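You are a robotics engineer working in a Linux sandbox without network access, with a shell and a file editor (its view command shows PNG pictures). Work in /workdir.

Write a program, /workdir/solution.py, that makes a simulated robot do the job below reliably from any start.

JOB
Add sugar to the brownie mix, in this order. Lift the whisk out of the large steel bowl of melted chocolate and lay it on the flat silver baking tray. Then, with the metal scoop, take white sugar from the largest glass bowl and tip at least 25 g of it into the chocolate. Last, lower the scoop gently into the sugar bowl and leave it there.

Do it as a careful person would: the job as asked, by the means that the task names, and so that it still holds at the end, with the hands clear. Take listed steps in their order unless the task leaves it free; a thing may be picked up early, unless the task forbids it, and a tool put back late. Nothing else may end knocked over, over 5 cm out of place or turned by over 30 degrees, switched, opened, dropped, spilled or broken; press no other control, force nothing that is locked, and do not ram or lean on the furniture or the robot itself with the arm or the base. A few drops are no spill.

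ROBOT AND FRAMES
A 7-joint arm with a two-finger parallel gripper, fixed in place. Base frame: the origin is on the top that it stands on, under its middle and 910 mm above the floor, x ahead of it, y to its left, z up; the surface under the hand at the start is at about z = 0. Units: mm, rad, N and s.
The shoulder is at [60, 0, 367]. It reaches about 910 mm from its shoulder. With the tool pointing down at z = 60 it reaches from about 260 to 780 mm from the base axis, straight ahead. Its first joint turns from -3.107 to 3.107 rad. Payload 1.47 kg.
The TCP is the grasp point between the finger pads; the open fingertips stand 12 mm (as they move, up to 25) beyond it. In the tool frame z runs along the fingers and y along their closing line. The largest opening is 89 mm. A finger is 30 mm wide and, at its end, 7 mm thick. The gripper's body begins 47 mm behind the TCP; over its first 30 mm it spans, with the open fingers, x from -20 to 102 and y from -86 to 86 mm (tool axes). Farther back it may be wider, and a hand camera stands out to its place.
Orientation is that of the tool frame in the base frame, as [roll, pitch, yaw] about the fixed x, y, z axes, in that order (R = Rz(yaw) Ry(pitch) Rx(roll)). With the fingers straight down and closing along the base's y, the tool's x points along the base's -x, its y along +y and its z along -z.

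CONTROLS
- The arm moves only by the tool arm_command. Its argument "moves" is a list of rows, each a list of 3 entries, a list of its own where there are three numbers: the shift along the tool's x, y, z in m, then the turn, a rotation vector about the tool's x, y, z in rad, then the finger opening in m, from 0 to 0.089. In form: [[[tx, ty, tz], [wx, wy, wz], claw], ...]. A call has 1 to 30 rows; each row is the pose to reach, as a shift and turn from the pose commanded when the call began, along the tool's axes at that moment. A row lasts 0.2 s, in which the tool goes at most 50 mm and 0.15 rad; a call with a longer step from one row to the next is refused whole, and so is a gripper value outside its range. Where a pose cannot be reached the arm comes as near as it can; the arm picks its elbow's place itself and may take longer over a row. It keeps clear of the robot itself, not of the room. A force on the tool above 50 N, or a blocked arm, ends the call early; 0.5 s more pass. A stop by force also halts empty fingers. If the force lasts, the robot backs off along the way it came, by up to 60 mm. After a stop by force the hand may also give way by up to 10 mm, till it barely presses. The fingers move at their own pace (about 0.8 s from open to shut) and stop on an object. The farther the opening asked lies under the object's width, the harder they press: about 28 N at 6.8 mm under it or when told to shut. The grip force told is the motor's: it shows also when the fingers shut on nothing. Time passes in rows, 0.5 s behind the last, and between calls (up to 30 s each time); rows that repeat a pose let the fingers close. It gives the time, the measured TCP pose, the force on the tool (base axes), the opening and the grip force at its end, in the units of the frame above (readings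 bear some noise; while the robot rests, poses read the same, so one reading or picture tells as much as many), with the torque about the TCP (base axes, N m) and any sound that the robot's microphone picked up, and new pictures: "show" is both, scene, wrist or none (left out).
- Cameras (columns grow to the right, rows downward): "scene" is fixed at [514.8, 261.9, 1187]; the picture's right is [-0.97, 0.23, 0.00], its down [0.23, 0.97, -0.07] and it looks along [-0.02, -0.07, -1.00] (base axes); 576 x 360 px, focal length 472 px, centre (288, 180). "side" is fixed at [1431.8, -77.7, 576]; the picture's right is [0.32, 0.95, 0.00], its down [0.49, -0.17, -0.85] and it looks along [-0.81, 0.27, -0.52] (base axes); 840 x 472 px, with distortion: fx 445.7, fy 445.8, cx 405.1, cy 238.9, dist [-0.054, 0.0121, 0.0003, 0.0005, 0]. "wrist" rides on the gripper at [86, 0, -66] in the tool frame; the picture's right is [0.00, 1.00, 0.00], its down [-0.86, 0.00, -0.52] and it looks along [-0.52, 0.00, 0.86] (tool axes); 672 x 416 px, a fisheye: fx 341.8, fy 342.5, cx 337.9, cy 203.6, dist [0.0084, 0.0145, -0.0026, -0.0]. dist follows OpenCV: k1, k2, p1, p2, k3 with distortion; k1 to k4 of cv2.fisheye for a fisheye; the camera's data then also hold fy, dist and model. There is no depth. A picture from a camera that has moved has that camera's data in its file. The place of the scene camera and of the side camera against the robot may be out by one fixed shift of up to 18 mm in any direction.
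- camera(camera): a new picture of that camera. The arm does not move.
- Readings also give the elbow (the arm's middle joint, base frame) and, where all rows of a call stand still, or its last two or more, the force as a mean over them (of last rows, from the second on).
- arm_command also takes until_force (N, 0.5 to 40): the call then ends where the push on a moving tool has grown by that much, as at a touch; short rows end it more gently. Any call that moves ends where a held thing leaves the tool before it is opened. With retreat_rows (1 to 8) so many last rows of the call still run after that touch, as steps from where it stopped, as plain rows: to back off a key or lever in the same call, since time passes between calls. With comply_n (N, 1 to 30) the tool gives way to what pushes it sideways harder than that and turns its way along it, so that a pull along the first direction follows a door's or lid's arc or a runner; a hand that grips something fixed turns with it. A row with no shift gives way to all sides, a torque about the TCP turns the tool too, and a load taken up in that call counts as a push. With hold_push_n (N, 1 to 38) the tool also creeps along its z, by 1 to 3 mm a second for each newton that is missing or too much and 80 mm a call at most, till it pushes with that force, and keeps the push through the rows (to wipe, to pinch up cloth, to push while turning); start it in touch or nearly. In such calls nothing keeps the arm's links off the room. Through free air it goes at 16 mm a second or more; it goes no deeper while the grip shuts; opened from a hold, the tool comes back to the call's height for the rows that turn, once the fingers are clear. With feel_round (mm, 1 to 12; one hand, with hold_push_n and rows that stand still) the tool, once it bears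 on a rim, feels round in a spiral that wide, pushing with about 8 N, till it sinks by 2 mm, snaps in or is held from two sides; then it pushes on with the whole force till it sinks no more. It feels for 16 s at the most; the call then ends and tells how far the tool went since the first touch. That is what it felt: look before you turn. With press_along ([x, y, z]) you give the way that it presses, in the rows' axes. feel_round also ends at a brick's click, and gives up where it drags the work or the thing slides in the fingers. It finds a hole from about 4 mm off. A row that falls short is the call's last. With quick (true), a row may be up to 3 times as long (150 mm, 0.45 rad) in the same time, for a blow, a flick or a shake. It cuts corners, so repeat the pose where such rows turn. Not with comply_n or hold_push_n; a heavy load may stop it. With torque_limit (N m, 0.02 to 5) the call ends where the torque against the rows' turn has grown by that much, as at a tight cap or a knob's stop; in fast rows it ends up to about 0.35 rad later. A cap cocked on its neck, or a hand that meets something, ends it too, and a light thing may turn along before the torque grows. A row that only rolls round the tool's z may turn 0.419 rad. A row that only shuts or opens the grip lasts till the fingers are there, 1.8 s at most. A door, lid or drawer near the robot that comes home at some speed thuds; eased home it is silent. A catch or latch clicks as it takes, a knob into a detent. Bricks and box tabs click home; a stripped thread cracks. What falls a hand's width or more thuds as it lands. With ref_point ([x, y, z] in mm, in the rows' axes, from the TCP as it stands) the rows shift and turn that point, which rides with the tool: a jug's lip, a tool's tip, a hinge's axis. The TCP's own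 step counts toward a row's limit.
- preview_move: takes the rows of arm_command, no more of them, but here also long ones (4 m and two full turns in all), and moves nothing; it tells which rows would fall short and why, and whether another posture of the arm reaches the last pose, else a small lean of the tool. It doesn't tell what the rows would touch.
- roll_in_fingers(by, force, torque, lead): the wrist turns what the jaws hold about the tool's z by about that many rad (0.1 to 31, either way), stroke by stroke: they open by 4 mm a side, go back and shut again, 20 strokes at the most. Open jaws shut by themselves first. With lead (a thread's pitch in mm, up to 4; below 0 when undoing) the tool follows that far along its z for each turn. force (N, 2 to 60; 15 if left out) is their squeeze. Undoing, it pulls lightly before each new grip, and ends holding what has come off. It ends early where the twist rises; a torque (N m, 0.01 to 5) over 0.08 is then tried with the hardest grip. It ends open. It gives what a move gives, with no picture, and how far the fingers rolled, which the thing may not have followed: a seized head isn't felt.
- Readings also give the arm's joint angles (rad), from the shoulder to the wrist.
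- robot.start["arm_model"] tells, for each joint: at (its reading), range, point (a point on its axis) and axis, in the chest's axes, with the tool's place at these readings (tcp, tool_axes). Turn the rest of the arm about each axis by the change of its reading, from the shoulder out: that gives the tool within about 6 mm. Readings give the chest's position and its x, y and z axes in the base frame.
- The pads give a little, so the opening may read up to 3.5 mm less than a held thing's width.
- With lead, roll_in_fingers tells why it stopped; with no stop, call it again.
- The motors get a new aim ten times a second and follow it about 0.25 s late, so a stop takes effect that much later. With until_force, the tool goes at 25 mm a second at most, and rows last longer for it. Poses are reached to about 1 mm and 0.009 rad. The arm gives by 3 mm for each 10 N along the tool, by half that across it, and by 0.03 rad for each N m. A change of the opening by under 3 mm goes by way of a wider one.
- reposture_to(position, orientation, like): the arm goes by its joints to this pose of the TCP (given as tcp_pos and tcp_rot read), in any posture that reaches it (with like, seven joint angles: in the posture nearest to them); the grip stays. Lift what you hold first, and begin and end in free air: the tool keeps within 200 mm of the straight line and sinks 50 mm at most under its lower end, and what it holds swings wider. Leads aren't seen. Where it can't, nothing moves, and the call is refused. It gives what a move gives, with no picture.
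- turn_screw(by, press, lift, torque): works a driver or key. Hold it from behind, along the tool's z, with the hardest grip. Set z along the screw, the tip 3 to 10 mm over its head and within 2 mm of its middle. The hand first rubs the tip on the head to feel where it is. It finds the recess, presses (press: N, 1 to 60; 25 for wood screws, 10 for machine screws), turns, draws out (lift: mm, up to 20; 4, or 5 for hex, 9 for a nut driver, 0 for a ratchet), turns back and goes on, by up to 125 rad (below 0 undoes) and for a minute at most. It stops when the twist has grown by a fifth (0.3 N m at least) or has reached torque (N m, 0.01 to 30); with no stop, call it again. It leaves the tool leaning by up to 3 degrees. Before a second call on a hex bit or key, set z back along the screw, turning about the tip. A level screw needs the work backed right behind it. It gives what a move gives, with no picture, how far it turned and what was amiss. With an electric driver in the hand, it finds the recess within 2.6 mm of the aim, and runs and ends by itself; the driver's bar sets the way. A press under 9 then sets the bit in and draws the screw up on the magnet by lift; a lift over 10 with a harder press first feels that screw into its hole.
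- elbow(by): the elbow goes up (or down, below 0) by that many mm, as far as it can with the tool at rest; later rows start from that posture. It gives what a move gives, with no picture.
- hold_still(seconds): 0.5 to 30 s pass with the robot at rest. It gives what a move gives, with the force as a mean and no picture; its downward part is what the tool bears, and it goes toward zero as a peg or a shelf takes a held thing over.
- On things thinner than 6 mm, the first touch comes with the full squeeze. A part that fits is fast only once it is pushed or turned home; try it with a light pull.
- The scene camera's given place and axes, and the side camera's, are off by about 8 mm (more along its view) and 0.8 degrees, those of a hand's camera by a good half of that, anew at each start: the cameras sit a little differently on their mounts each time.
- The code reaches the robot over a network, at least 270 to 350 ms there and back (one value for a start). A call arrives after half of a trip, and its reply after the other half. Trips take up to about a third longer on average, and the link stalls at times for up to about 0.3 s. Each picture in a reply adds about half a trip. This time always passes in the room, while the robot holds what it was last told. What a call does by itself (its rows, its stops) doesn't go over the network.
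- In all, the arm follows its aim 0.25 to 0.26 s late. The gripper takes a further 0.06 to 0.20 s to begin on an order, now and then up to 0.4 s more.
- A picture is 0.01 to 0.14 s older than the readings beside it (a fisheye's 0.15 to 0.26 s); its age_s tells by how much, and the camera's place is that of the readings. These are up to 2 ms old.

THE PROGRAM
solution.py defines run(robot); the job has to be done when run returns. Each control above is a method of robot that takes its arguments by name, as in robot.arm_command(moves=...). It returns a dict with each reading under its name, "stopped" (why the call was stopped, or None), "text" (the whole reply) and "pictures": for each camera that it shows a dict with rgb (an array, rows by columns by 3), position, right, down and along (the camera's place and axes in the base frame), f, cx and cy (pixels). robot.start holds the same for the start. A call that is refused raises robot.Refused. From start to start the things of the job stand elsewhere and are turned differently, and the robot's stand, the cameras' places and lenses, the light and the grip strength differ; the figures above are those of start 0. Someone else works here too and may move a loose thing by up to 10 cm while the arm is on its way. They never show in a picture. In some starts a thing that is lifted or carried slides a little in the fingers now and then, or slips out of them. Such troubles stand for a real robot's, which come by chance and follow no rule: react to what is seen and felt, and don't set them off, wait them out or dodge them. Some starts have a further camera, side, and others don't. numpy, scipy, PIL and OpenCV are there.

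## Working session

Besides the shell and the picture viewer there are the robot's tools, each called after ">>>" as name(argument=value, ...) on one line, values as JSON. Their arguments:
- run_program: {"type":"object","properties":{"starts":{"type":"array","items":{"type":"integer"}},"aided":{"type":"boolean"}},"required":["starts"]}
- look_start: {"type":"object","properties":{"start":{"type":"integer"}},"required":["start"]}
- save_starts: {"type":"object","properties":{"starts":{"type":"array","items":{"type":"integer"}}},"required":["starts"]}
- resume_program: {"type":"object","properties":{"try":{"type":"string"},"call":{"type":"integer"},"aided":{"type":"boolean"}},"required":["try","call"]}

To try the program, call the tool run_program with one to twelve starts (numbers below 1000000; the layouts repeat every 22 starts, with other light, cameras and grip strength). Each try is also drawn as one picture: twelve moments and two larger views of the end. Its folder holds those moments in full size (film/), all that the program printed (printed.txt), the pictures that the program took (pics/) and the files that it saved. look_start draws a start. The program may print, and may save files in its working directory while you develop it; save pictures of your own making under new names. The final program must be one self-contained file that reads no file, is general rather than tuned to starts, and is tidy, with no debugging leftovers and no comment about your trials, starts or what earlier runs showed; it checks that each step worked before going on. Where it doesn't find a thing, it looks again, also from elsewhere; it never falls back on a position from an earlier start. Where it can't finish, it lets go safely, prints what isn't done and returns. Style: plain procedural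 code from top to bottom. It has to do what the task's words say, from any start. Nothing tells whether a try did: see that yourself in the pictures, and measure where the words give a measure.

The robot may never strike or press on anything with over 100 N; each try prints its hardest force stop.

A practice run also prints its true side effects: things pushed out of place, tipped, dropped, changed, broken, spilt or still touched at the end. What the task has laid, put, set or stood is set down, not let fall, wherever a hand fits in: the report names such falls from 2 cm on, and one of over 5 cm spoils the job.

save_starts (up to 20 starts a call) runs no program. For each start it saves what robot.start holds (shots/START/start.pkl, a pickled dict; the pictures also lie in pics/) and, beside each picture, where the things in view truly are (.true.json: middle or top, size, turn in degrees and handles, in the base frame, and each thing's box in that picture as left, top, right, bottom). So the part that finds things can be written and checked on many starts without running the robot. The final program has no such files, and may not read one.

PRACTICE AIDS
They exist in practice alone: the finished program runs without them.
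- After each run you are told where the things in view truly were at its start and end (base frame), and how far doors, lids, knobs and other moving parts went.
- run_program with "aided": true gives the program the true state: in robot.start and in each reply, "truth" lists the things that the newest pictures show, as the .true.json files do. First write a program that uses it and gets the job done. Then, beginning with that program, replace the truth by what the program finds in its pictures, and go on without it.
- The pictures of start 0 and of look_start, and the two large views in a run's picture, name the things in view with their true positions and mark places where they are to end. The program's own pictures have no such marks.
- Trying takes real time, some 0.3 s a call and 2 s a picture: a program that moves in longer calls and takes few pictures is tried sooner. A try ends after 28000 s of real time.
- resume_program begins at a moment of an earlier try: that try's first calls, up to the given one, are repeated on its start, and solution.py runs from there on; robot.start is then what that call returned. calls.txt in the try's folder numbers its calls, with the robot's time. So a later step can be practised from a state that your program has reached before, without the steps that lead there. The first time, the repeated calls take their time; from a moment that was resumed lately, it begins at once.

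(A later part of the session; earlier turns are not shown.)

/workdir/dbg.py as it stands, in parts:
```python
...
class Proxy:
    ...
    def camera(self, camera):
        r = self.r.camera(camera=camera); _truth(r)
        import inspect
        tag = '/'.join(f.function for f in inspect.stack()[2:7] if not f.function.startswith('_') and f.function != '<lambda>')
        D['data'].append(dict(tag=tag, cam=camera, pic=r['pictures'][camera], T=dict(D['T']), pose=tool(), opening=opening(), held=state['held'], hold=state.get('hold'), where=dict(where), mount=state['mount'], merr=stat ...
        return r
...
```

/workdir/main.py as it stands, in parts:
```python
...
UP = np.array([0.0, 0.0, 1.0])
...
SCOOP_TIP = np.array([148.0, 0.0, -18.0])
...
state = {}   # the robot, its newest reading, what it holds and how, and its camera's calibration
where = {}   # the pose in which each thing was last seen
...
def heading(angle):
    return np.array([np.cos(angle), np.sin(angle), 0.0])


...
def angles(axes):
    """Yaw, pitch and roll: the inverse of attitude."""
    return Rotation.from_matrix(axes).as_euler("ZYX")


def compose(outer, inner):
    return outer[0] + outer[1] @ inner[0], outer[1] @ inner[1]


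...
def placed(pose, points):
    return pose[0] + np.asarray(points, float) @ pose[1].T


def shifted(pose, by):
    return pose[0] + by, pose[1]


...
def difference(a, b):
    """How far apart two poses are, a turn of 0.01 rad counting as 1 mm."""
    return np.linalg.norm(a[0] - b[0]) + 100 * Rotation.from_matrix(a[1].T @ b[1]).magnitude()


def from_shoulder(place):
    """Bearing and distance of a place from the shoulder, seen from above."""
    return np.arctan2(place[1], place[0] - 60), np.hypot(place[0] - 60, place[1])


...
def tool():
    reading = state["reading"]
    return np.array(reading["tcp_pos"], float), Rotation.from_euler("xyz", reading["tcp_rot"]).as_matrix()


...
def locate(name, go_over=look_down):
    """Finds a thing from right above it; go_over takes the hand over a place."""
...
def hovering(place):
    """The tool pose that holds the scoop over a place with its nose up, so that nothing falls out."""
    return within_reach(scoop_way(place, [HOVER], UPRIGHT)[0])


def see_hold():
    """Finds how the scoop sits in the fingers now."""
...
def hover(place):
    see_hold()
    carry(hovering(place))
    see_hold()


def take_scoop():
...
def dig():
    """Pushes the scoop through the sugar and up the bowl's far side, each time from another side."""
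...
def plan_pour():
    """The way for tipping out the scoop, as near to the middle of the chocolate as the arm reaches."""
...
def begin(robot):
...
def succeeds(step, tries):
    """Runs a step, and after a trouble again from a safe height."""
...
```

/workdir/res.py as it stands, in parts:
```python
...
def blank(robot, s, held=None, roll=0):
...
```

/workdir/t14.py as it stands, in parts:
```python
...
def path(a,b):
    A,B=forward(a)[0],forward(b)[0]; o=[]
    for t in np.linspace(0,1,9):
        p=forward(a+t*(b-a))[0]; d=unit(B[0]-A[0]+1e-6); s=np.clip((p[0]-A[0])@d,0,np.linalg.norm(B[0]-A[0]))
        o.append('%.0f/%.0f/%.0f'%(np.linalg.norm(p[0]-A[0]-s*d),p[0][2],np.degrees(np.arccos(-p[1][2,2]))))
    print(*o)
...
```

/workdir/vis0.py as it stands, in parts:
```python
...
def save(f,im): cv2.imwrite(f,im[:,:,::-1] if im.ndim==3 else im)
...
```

```bash
cd /workdir; cat runs/028_start110/printed.txt; cat runs/028_start110/calls.txt | cut -c1-150; cat dbg.py
```

```text
Trouble: the scoop is no longer where it was
Done: about 63 g of sugar went into the chocolate.
1 6.9 s reposture_to
2 7.3 s camera
3 11.2 s reposture_to
4 11.7 s camera
5 15.0 s reposture_to
6 15.4 s camera
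7 19.1 s reposture_to
8 19.5 s camera
9 25.2 s reposture_to
10 26.6 s arm_command
11 27.0 s camera
12 29.3 s arm_command
13 29.6 s camera
14 33.5 s arm_command
15 34.0 s camera
16 36.5 s arm_command
17 39.9 s arm_command
18 42.1 s arm_command
19 46.0 s hold_still
20 51.8 s arm_command
21 52.2 s camera
22 55.5 s arm_command
23 59.9 s arm_command
24 61.5 s arm_command
25 63.9 s arm_command
26 65.8 s arm_command
27 67.7 s arm_command
28 69.2 s arm_command
29 70.9 s arm_command
30 72.7 s arm_command
31 74.7 s reposture_to
32 75.1 s camera
33 77.5 s reposture_to
34 77.9 s camera
35 82.5 s reposture_to
36 82.9 s camera
37 85.8 s reposture_to
38 86.2 s camera
39 89.6 s reposture_to
40 91.3 s arm_command
41 93.5 s arm_command
42 94.1 s camera
43 96.1 s arm_command
44 96.4 s camera
45 98.2 s hold_still
46 99.8 s arm_command
47 101.4 s arm_command
48 103.3 s arm_command
49 105.4 s reposture_to
50 105.8 s camera
51 108.5 s reposture_to
52 108.9 s camera
53 112.3 s reposture_to
54 114.0 s arm_command
55 115.7 s arm_command
56 116.1 s camera
57 118.3 s arm_command
58 118.7 s camera
59 122.4 s arm_command
60 122.7 s camera
61 125.3 s arm_command
62 127.0 s arm_command
63 131.0 s arm_command
64 131.4 s camera
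65 133.4 s arm_command
66 136.9 s reposture_to
67 138.4 s arm_command
68 138.8 s camera
69 140.6 s arm_command
70 141.1 s camera
71 152.5 s hold_still
72 152.9 s camera
73 154.7 s arm_command
74 155.0 s camera
75 155.8 s camera
76 160.7 s arm_command
77 167.7 s arm_command
78 171.8 s arm_command
79 175.3 s arm_command
80 186.2 s hold_still
81 186.6 s camera
82 192.1 s arm_command
83 192.6 s camera
84 209.0 s hold_still
85 209.5 s camera
86 211.3 s arm_command
87 211.9 s camera
88 212.7 s camera
89 215.6 s arm_command
90 219.6 s arm_command
91 222.0 s hold_still
92 227.8 s arm_command
93 243.8 s hold_still
94 244.3 s camera
95 249.7 s arm_command
96 250.0 s camera
97 252.3 s arm_command
98 254.4 s reposture_to
99 255.9 s arm_command
100 256.3 s camera
101 258.1 s arm_command
102 258.5 s camera
103 259.3 s camera
104 262.7 s arm_command
105 266.5 s arm_command
106 268.3 s arm_command
107 270.0 s arm_command
108 271.5 s arm_command
109 272.0 s camera


# ================================================================ debugging wrapper (not part of the final program)
import pickle, time
np.set_printoptions(precision=0, suppress=True, linewidth=170)
D = dict(data=[], T={}, t0=time.time())
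NAMES = {'steel balloon whisk': 'whisk', 'baking sheet': 'tray', 'flour scoop': 'scoop', 'large glass bowl of sugar': 'sugar bowl', 'large steel mixing bowl': 'steel bowl'}
def _truth(r):
    for t in r.get('truth') or []:
        k = NAMES.get(t['name'])
        if k: D['T'][k] = dict(t, c=np.array(t.get('centre', t.get('top')), float))
class Proxy:
    def __init__(self, robot): self.r = robot; self.start = robot.start; self.Refused = robot.Refused
    def __getattr__(self, k): return getattr(self.r, k)
    def camera(self, camera):
        r = self.r.camera(camera=camera); _truth(r)
        import inspect
        tag = '/'.join(f.function for f in inspect.stack()[2:7] if not f.function.startswith('_') and f.function != '<lambda>')
        D['data'].append(dict(tag=tag, cam=camera, pic=r['pictures'][camera], T=dict(D['T']), pose=tool(), opening=opening(), held=state['held'], hold=state.get('hold'), where=dict(where), mount=state['mount'], merr=state['mount error'], clock=state['reading']['clock']))
        return r
def _err(name, pose):
    t = D['T'].get(name)
    if not t: return ''
    c = placed(pose, {'whisk': [115, 0, 0], 'scoop': [37, 1.5, -2.5]}.get(name, [0, 0, 0]))
    return str((c - t['c'])[:3 if name in GRIPS else 2])
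LINE = []
def _flush(tag):
    print('%s t=%.0f r=%.0f' % (tag, state['reading']['clock'], time.time() - D['t0']), ' '.join(LINE)); LINE.clear()
_search0 = search
def search(view, name, candidates):
    s, p = _search0(view, name, candidates)
    if 'tool' in view and VERBOSE: LINE.append('%s:%.2f%s' % (name[:5], s, _err(name, p) if s > .4 else ''))
    return s, p
_weight0 = weight
def weight(seconds):
    w = _weight0(seconds)
    if seconds > 5: LINE.append('W%.0f' % w)
    return w
def _wrap(name):
    f = globals()[name]
    def _g(*a):
        try: return f(*a)
        finally:
            if state['held'] and name == 'pick_up': LINE.append('op%.1f hold%s%s' % (opening(), state['hold'][0], np.degrees(angles(FINGERS_DOWN @ state['hold'][1]))))
            if state['held'] == 'scoop' and name != 'pick_up': LINE.append('hold%s' % np.degrees(angles(FINGERS_DOWN @ state['hold'][1]))[1:])
            _flush(name)
    globals()[name] = _g
for _n in ('pick_up', 'lay_whisk', 'fill_scoop', 'pour', 'leave_scoop'): _wrap(_n)
_release0 = release
def release(w):
    LINE.append('release z%.0f F%s' % (tool()[0][2], np.array(state['reading']['wrist_force']))); _release0(w)
VERBOSE = True
_run0 = run
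def run(robot):
    _truth(robot.start)
    try: _run0(Proxy(robot))
    finally: pickle.dump(D['data'], open('data.pkl', 'wb'))
```

```bash
cd /workdir; cat > solution.py <<'E'
def run(robot):
    robot.hold_still(seconds=2)
E
```

```text
(no output)
```

>>> resume_program(try="028_start108", call=73)

```text
start 108: the program ran to its end; ended at 196 s after 1 calls; force stops 0; side effects: spilled 55 ml or g; scoop is still touched; something was spilt; picture: runs/041_start108/film.png
truly, at the start (base frame, mm): steel balloon whisk middle [696.0, 241.0, 90.0], turned 140.0 degrees; baking sheet top [850.0, -8.0, 4.0], turned 0.0 degrees; flour scoop middle [436.0, -16.0, 21.0], turned -6.0 degrees; large glass bowl of sugar middle [350.0, 192.0, 53.0], turned 0.0 degrees; large steel mixing bowl middle [645.0, 295.0, 53.0], turned 0.0 degrees; sugar bowl top [350.0, 192.0, 5.0], turned 0.0 degrees
truly, at the end (base frame, mm): steel balloon whisk middle [847.0, -9.0, 29.0], turned 26.0 degrees; baking sheet top [850.0, -8.0, 4.0], turned 0.0 degrees; flour scoop middle [612.0, 358.0, 164.0], turned 116.0 degrees; large glass bowl of sugar middle [350.0, 192.0, 53.0], turned 0.0 degrees; large steel mixing bowl middle [645.0, 295.0, 53.0], turned 0.0 degrees; sugar bowl top [350.0, 192.0, 5.0], turned 0.0 degrees; egg middle [620.0, 631.0, 39.0], turned 1.0 degrees; egg middle [560.0, 631.0, 39.0], turned -1.0 degrees; ramekin middle [765.0, 587.0, 23.0], turned 0.0 degrees; white egg tray middle [590.0, 660.0, 11.0], turned 0.0 degrees; egg middle [560.0, 690.0, 39.0], turned 0.0 degrees; egg middle [620.0, 691.0, 39.0], turned -1.0 degrees; small glass bowl of cocoa middle [375.0, 597.0, 28.0], turned 0.0 degrees; lid middle [765.0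, 707.0, 95.0], turned 8.0 degrees; spice jar middle [765.0, 707.0, 50.0], turned 8.0 degrees; glass bowl of chocolate chips middle [920.0, 617.0, 33.0], turned 0.0 degrees
truly, parts that move: right bench cupboard door turns from 0 (shut) to 108 (open) degrees: 0 at the start, 0 to 0 on the way, 0 at the end; left bench cupboard door turns from 0 (shut) to 108 (open) degrees: 0 at the start, 0 to 0 on the way, 0 at the end; top left bench unit drawer slides from 0 (shut) to 475 (open) mm: 0 at the start, 0 to 0 on the way, 0 at the end
```

>>> resume_program(try="028_start110", call=89)

```text
start 110: the program ran to its end; ended at 219 s after 1 calls; force stops 0; side effects: spilled 57 ml or g; scoop is still touched; something was spilt; picture: runs/042_start110/film.png
truly, at the start (base frame, mm): steel balloon whisk middle [733.0, 229.0, 90.0], turned 140.0 degrees; baking sheet top [886.0, -20.0, 4.0], turned 0.0 degrees; flour scoop middle [381.0, -51.0, 21.0], turned 174.0 degrees; large glass bowl of sugar middle [278.0, 157.0, 53.0], turned 95.0 degrees; large steel mixing bowl middle [682.0, 283.0, 53.0], turned 0.0 degrees; sugar bowl top [278.0, 157.0, 5.0], turned 95.0 degrees; small glass bowl of cocoa middle [411.0, 585.0, 28.0], turned 0.0 degrees; egg middle [560.0, 581.0, 39.0], turned -1.0 degrees; glass bowl of flour middle [216.0, 570.0, 43.0], turned 0.0 degrees
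truly, at the end (base frame, mm): steel balloon whisk middle [885.0, -32.0, 28.0], turned 24.0 degrees; baking sheet top [886.0, -20.0, 4.0], turned 0.0 degrees; flour scoop middle [655.0, 349.0, 165.0], turned 115.0 degrees; large glass bowl of sugar middle [278.0, 157.0, 53.0], turned 95.0 degrees; large steel mixing bowl middle [682.0, 283.0, 53.0], turned 0.0 degrees; sugar bowl top [278.0, 157.0, 5.0], turned 95.0 degrees; egg middle [620.0, 581.0, 39.0], turned 1.0 degrees; egg middle [560.0, 581.0, 39.0], turned -1.0 degrees; white egg tray middle [590.0, 610.0, 11.0], turned 0.0 degrees; egg middle [620.0, 641.0, 39.0], turned -1.0 degrees; ramekin middle [801.0, 575.0, 23.0], turned 0.0 degrees; egg middle [560.0, 640.0, 39.0], turned 0.0 degrees; small glass bowl of cocoa middle [411.0, 585.0, 28.0], turned 0.0 degrees; lid middle [801.0, 695.0, 95.0], turned 8.0 degrees; spice jar middle [801.0, 695.0, 50.0], turned 8.0 degrees; glass bowl of chocolate chips middle [956.0, 605.0, 33.0], turned 0.0 degrees
truly, parts that move: right bench cupboard door turns from 0 (shut) to 108 (open) degrees: 0 at the start, 0 to 0 on the way, 0 at the end; top left bench unit drawer slides from 0 (shut) to 475 (open) mm: 0 at the start, 0 to 0 on the way, 0 at the end; stand mixer beater turns from 0 (shut) to 180 (open) degrees: 0 at the start, 0 to 0 on the way, 0 at the end
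```

```bash
cd /workdir; cat solution.py; ls runs | tail -4; ls runs/041_start108 runs/041_start108/pics
```

```text
def run(robot):
    robot.hold_still(seconds=2)
039_start4
040_start4
041_start108
042_start110
runs/041_start108:
calls.txt
film
film.png
printed.txt
solution.pyls: cannot access 'runs/041_start108/pics': No such file or directory
```

>>> resume_program(try="028_start108", call=54)

```text
start 108: the program ran to its end; ended at 123 s after 1 calls; force stops 0; side effects: scoop is still touched; picture: runs/043_start108/film.png
truly, at the start (base frame, mm): steel balloon whisk middle [696.0, 241.0, 90.0], turned 140.0 degrees; baking sheet top [850.0, -8.0, 4.0], turned 0.0 degrees; flour scoop middle [436.0, -16.0, 21.0], turned -6.0 degrees; large glass bowl of sugar middle [350.0, 192.0, 53.0], turned 0.0 degrees; large steel mixing bowl middle [645.0, 295.0, 53.0], turned 0.0 degrees; sugar bowl top [350.0, 192.0, 5.0], turned 0.0 degrees
truly, at the end (base frame, mm): steel balloon whisk middle [847.0, -9.0, 29.0], turned 26.0 degrees; baking sheet top [850.0, -8.0, 4.0], turned 0.0 degrees; flour scoop middle [340.0, 215.0, 162.0], turned 123.0 degrees; large glass bowl of sugar middle [350.0, 192.0, 53.0], turned 0.0 degrees; large steel mixing bowl middle [645.0, 295.0, 53.0], turned 0.0 degrees; sugar bowl top [350.0, 192.0, 5.0], turned 0.0 degrees; small glass bowl of cocoa middle [375.0, 597.0, 28.0], turned 0.0 degrees; glass bowl of flour middle [180.0, 582.0, 43.0], turned 0.0 degrees; top left bench unit drawer middle [35.0, 117.0, -131.0], slid to 0.0 (shut 0.0, open 475.0)
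truly, parts that move: right bench cupboard door turns from 0 (shut) to 108 (open) degrees: 0 at the start, 0 to 0 on the way, 0 at the end; left bench cupboard door turns from 0 (shut) to 108 (open) degrees: 0 at the start, 0 to 0 on the way, 0 at the end; top left bench unit drawer slides from 0 (shut) to 475 (open) mm: 0 at the start, 0 to 0 on the way, 0 at the end
```

```bash
cd /workdir; cat > x10.py <<'E'
VERBOSE = False
_flush = lambda tag: None
def run(robot):
    global POUR
    import os
    lines = open('/workdir/variant.txt').read().strip().split('\n')
    n = int(os.path.basename(os.getcwd()).split('_')[0]) if os.path.basename(os.getcwd())[:3].isdigit() else None
    print(os.getcwd())
    v = lines[0]
    try: open('/workdir/variant.txt', 'w').write('\n'.join(lines[1:] or lines))
    except Exception as e: print('cannot write', e)
    o = dict(s=108, z=140, u=-30, end=95, step=20, turn=.12, wait=1.5, side=0, back=1, pre=0, bstep=20, bturn=.1); o.update(eval('dict(%s)' % v))
    blank(robot, o['s'], 'scoop'); see_hold(); see_hold()
    T = []
    def timed(f, *a, **k):
        t = time.time(); f(*a, **k); T.append('%.0f' % (time.time() - t))
    z, u = o['z'], o['u']
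    POUR = [(40, max(z, 140) + 10, 0), (0, max(z, 120), 20), (u, z, 45), (u, z, 70), (u, z, o['end'])]
    b = where['steel bowl'][0]; where['steel bowl'] = shifted(where['steel bowl'], -o['side'] * heading(from_shoulder(b)[0]))
    way = plan_pour(); top = hovering(b)
    print('off', difference(tool(), way[0]), 'tips', [placed(compose(p, state['hold']), SCOOP_TIP) - b for p in way], np.degrees(angles(compose(way[0], state['hold'])[1])))
    timed(move, way[:1 + o['pre']], step=12, turn=0.06)
    timed(move, way[1 + o['pre']:], step=o['step'], turn=o['turn'])
    if o['wait']: timed(rest, o['wait'])
    if o['back']: timed(move, way[-2::-1] + [top], step=o['bstep'], turn=o['bturn'])
    timed(rest, 5)
    print('VARIANT', v, 'real', *T)
E
cat main.py dbg.py res.py x10.py > solution.py
printf 'back=0,wait=5\nback=1\n' > variant.txt
```

```text
(no output)
```

>>> resume_program(try="028_start108", call=73)

```text
start 108: the program ran to its end; ended at 213 s after 7 calls; force stops 0; side effects: scoop is still touched; picture: runs/044_start108/film.png
truly, at the start (base frame, mm): steel balloon whisk middle [696.0, 241.0, 90.0], turned 140.0 degrees; baking sheet top [850.0, -8.0, 4.0], turned 0.0 degrees; flour scoop middle [436.0, -16.0, 21.0], turned -6.0 degrees; large glass bowl of sugar middle [350.0, 192.0, 53.0], turned 0.0 degrees; large steel mixing bowl middle [645.0, 295.0, 53.0], turned 0.0 degrees; sugar bowl top [350.0, 192.0, 5.0], turned 0.0 degrees
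truly, at the end (base frame, mm): steel balloon whisk middle [847.0, -9.0, 29.0], turned 26.0 degrees; baking sheet top [850.0, -8.0, 4.0], turned 0.0 degrees; flour scoop middle [649.0, 303.0, 257.0], turned -58.0 degrees; large glass bowl of sugar middle [350.0, 192.0, 53.0], turned 0.0 degrees; large steel mixing bowl middle [645.0, 295.0, 53.0], turned 0.0 degrees; sugar bowl top [350.0, 192.0, 5.0], turned 0.0 degrees; ramekin middle [765.0, 587.0, 23.0], turned 0.0 degrees; egg middle [620.0, 631.0, 39.0], turned 1.0 degrees; egg middle [560.0, 631.0, 39.0], turned -1.0 degrees
/workdir/runs/044_start108
off 15.082308088658973 tips [array([ 18., -36., 150.]), array([  0.,   0., 140.]), array([-13.,  27., 140.]), array([-13.,  27., 140.]), array([-13.,  27., 140.])] [-63.   0.   0.]
VARIANT back=0,wait=5 real 2 174 170 12
```

```bash
cd /workdir; cat variant.txt; cat $(ls -d runs/* | tail -1)/printed.txt
```

```text
back=1/workdir/runs/044_start108
off 15.082308088658973 tips [array([ 18., -36., 150.]), array([  0.,   0., 140.]), array([-13.,  27., 140.]), array([-13.,  27., 140.]), array([-13.,  27., 140.])] [-63.   0.   0.]
VARIANT back=0,wait=5 real 2 174 170 12
```

>>> resume_program(try="028_start108", call=73)

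```text
start 108: the program ran to its end; ended at 215 s after 8 calls; force stops 0; side effects: scoop is still touched; picture: runs/045_start108/film.png
truly, at the start (base frame, mm): steel balloon whisk middle [696.0, 241.0, 90.0], turned 140.0 degrees; baking sheet top [850.0, -8.0, 4.0], turned 0.0 degrees; flour scoop middle [436.0, -16.0, 21.0], turned -6.0 degrees; large glass bowl of sugar middle [350.0, 192.0, 53.0], turned 0.0 degrees; large steel mixing bowl middle [645.0, 295.0, 53.0], turned 0.0 degrees; sugar bowl top [350.0, 192.0, 5.0], turned 0.0 degrees
truly, at the end (base frame, mm): steel balloon whisk middle [847.0, -9.0, 29.0], turned 26.0 degrees; baking sheet top [850.0, -8.0, 4.0], turned 0.0 degrees; flour scoop middle [640.0, 330.0, 162.0], turned 116.0 degrees; large glass bowl of sugar middle [350.0, 192.0, 53.0], turned 0.0 degrees; large steel mixing bowl middle [645.0, 295.0, 53.0], turned 0.0 degrees; sugar bowl top [350.0, 192.0, 5.0], turned 0.0 degrees; egg middle [620.0, 631.0, 39.0], turned 1.0 degrees; egg middle [560.0, 631.0, 39.0], turned -1.0 degrees; ramekin middle [765.0, 587.0, 23.0], turned 0.0 degrees; white egg tray middle [590.0, 660.0, 11.0], turned 0.0 degrees; egg middle [620.0, 691.0, 39.0], turned -1.0 degrees; egg middle [560.0, 690.0, 39.0], turned 0.0 degrees; small glass bowl of cocoa middle [375.0, 597.0, 28.0], turned 0.0 degrees; lid middle [765.0, 707.0, 95.0], turned 8.0 degrees; spice jar middle [765.0, 707.0, 50.0], turned 8.0 degrees; glass bowl of chocolate chips middle [920.0, 617.0, 33.0], turned 0.0 degrees
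/workdir/runs/045_start108
off 15.021925538489077 tips [array([ 18., -36., 150.]), array([  0.,   0., 140.]), array([-13.,  27., 140.]), array([-13.,  27., 140.]), array([-13.,  27., 140.])] [-63.   0.   0.]
VARIANT back=1 real 4 324 227 65 16
```

```bash
cd /workdir; printf 'def run(robot):\n    robot.hold_still(seconds=8)\n' > solution.py; diff <(sed -n '/^POUR/p;/^def plan_pour/,/^def add_sugar/p' runs/028_start108/solution.py) <(sed -n '/^POUR/p;/^def plan_pour/,/^def add_sugar/p' main.py)
```

```text
(no output)
```

>>> resume_program(try="028_start108", call=75)

```text
start 108: the program ran to its end; ended at 208 s after 1 calls; force stops 0; side effects: spilled 6 ml or g; scoop is still touched; something was spilt; picture: runs/046_start108/film.png
truly, at the start (base frame, mm): steel balloon whisk middle [696.0, 241.0, 90.0], turned 140.0 degrees; baking sheet top [850.0, -8.0, 4.0], turned 0.0 degrees; flour scoop middle [436.0, -16.0, 21.0], turned -6.0 degrees; large glass bowl of sugar middle [350.0, 192.0, 53.0], turned 0.0 degrees; large steel mixing bowl middle [645.0, 295.0, 53.0], turned 0.0 degrees; sugar bowl top [350.0, 192.0, 5.0], turned 0.0 degrees
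truly, at the end (base frame, mm): steel balloon whisk middle [847.0, -9.0, 29.0], turned 26.0 degrees; baking sheet top [850.0, -8.0, 4.0], turned 0.0 degrees; flour scoop middle [642.0, 297.0, 252.0], turned -63.0 degrees; large glass bowl of sugar middle [350.0, 192.0, 53.0], turned 0.0 degrees; large steel mixing bowl middle [645.0, 295.0, 53.0], turned 0.0 degrees; sugar bowl top [350.0, 192.0, 5.0], turned 0.0 degrees; ramekin middle [765.0, 587.0, 23.0], turned 0.0 degrees; egg middle [620.0, 631.0, 39.0], turned 1.0 degrees; egg middle [560.0, 631.0, 39.0], turned -1.0 degrees
```

```bash
cd /workdir; ls runs/046_start108/film runs/044_start108/film; python3 -c "
from PIL import Image
import glob
for r in ('046','044'):
    for f in sorted(glob.glob(f'runs/{r}_start108/film/*'))[-3:]: print(f, Image.open(f).size)
"
```

```text
runs/044_start108/film:
00_190s.png
01_190s.png
02_201s.png
03_201s.png
04_201s.png
05_201s.png
06_213s.png
07_213s.png
08_213s.png
09_213s.png
10_213s.png
11_213s.png

runs/046_start108/film:
00_190s.png
01_190s.png
02_190s.png
03_208s.png
04_208s.png
05_208s.png
06_208s.png
07_208s.png
08_208s.png
09_208s.png
10_208s.png
11_208s.png
runs/046_start108/film/09_208s.png (640, 400)
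runs/046_start108/film/10_208s.png (640, 400)
runs/046_start108/film/11_208s.png (640, 400)
runs/044_start108/film/09_213s.png (640, 400)
runs/044_start108/film/10_213s.png (640, 400)
runs/044_start108/film/11_213s.png (640, 400)
```

View /workdir/runs/046_start108/film.png

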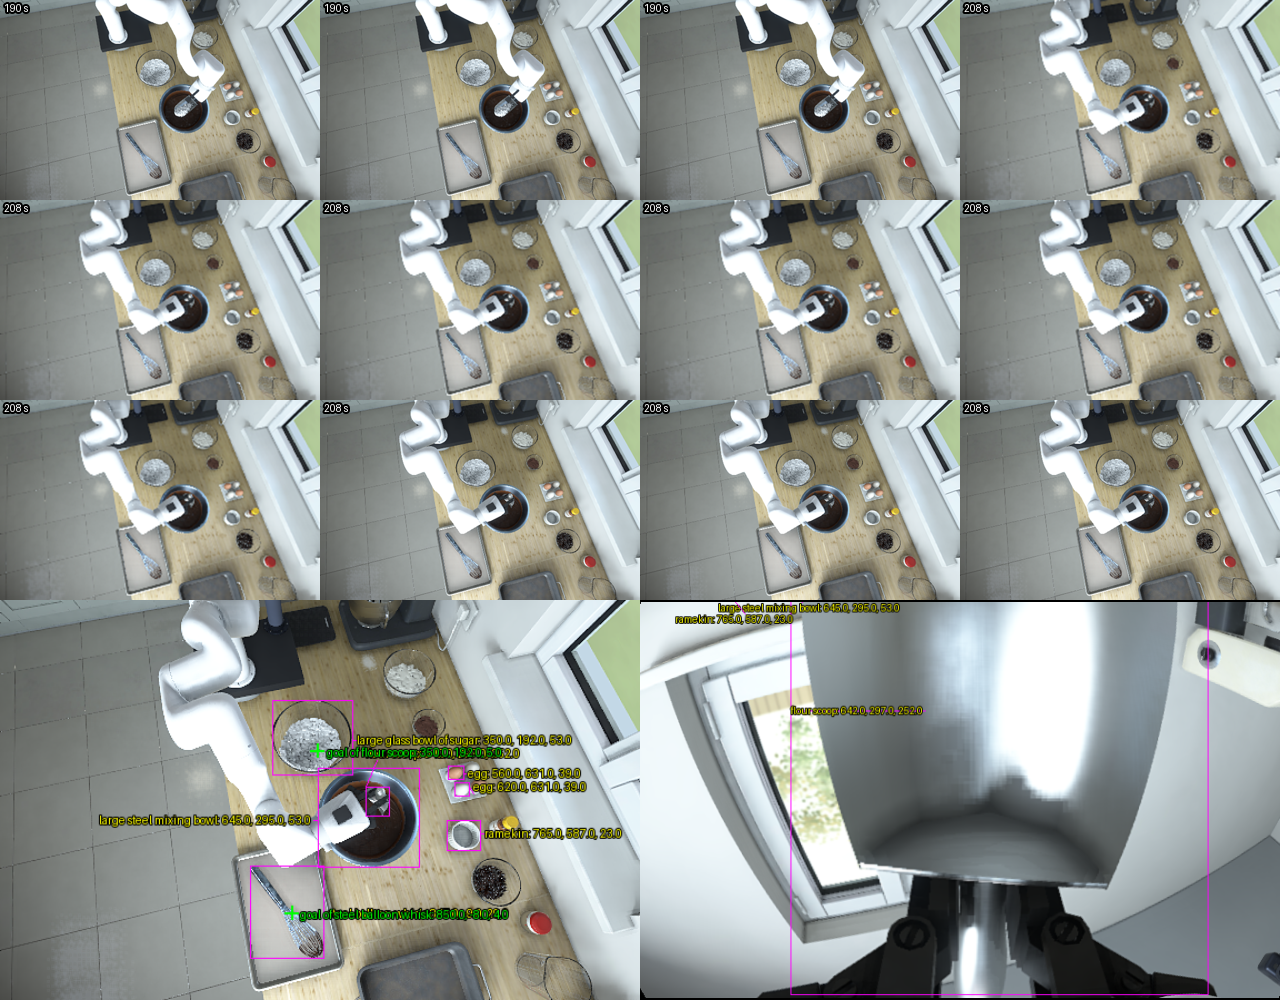

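```bash
cd /workdir; ls runs/028_start108/pics | tail -22; python3 -c "
from PIL import Image
import glob
ims=[]
for s in (108,110,100,103):
    fs=sorted(glob.glob(f'runs/028_start{s}/pics/*wrist.png'))
    ims.append([Image.open(f).convert('RGB') for f in (fs[-7],fs[-6])])
W=Image.new('RGB',(672*2,416*4))
for i,r in enumerate(ims):
    for j,m in enumerate(r): W.paste(m,(672*j,416*i))
W.save('/tmp/cmp.png')
"
```

```text
085_wrist.json
085_wrist.png
087_wrist.json
087_wrist.png
090_wrist.json
090_wrist.png
092_wrist.json
092_wrist.png
093_wrist.json
093_wrist.png
101_wrist.json
101_wrist.png
103_wrist.json
103_wrist.png
107_wrist.json
107_wrist.png
110_wrist.json
110_wrist.png
111_wrist.json
111_wrist.png
118_wrist.json
118_wrist.png
```

View /tmp/cmp.png

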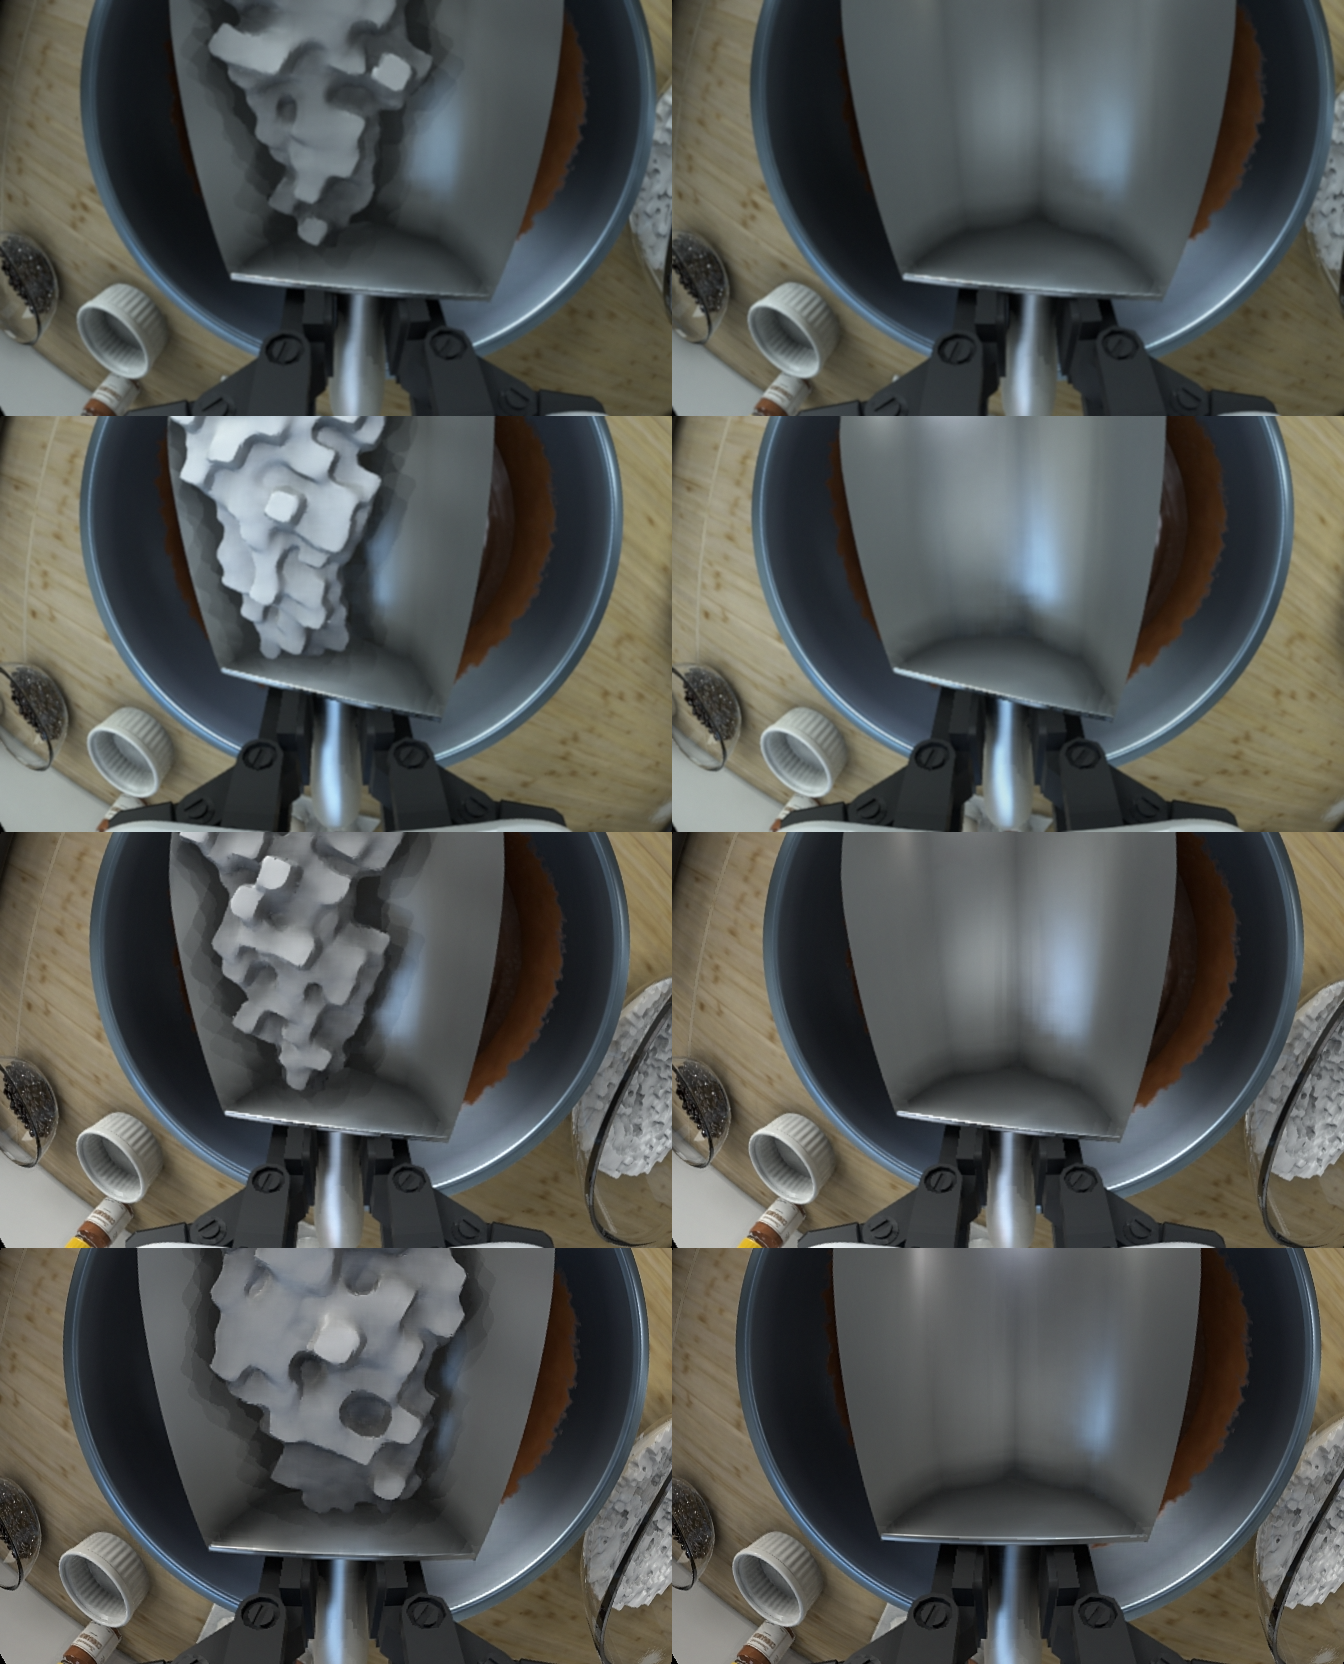

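```bash
cd /workdir; cat > x11.py <<'E'
VERBOSE = False
_flush = lambda tag: None
def fixed(z, u=-30): return [(40, 150, 0), (0, max(z, 120), 20), (u, z, 45), (u, z, 70), (u, z, 95)]
VARIANTS = [
 ('high slow', fixed(140), 10, .05, 0),
 ('low slow sweep', [(40, 150, 0), (60, 110, 20), (50, 75, 32), (-50, 75, 55), (-60, 75, 70), (-60, 75, 95)], 10, .05, 0),
 ('low fast', fixed(75), 25, .14, 0),
 ('low slow side', fixed(75), 10, .05, 50),
]
def run(robot):
    global POUR
    import os
    s = int(os.getcwd().split('start')[-1])
    name, POUR, step, turn, side = VARIANTS[s % 4]
    begin(robot)
    assert succeeds(move_whisk, 3)
    def fill():
        if not state['held']: take_scoop()
        state['tare'] = 0; dig(); hover(where['steel bowl'][0]); locate('steel bowl', hover)
    assert succeeds(fill, 3)
    b = where['steel bowl'][0]; where['steel bowl'] = shifted(where['steel bowl'], -side * heading(from_shoulder(b)[0]))
    way = plan_pour(); T = []
    def timed(f, *a, **k):
        t = time.time(); f(*a, **k); T.append('%.0f' % (time.time() - t))
    timed(move, way[:2], step=12, turn=0.06)
    cam = 'side' if 'side' in robot.start['pictures'] else 'scene'
    if step > 20: timed(move, way[2:], step=step, turn=turn); robot.camera(camera=cam)
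    else:
        for p in way[2:]: timed(move, [p], step=step, turn=turn); robot.camera(camera=cam)
    for k in range(4): timed(rest, 1.5)
    robot.camera(camera=cam)
    timed(move, [shifted(way[-1], 60 * UP), way[1], hovering(b)][1:], step=30, turn=.14)
    timed(carry, hovering(where['sugar bowl'][0]))
    robot.camera(camera='scene'); robot.camera(camera=cam)
    print('VARIANT', name, 'tip', placed(compose(way[-1], state['hold']), SCOOP_TIP) - b, 'real', *T)
E
cat main.py dbg.py res.py x11.py > solution.py
```

```text
(no output)
```

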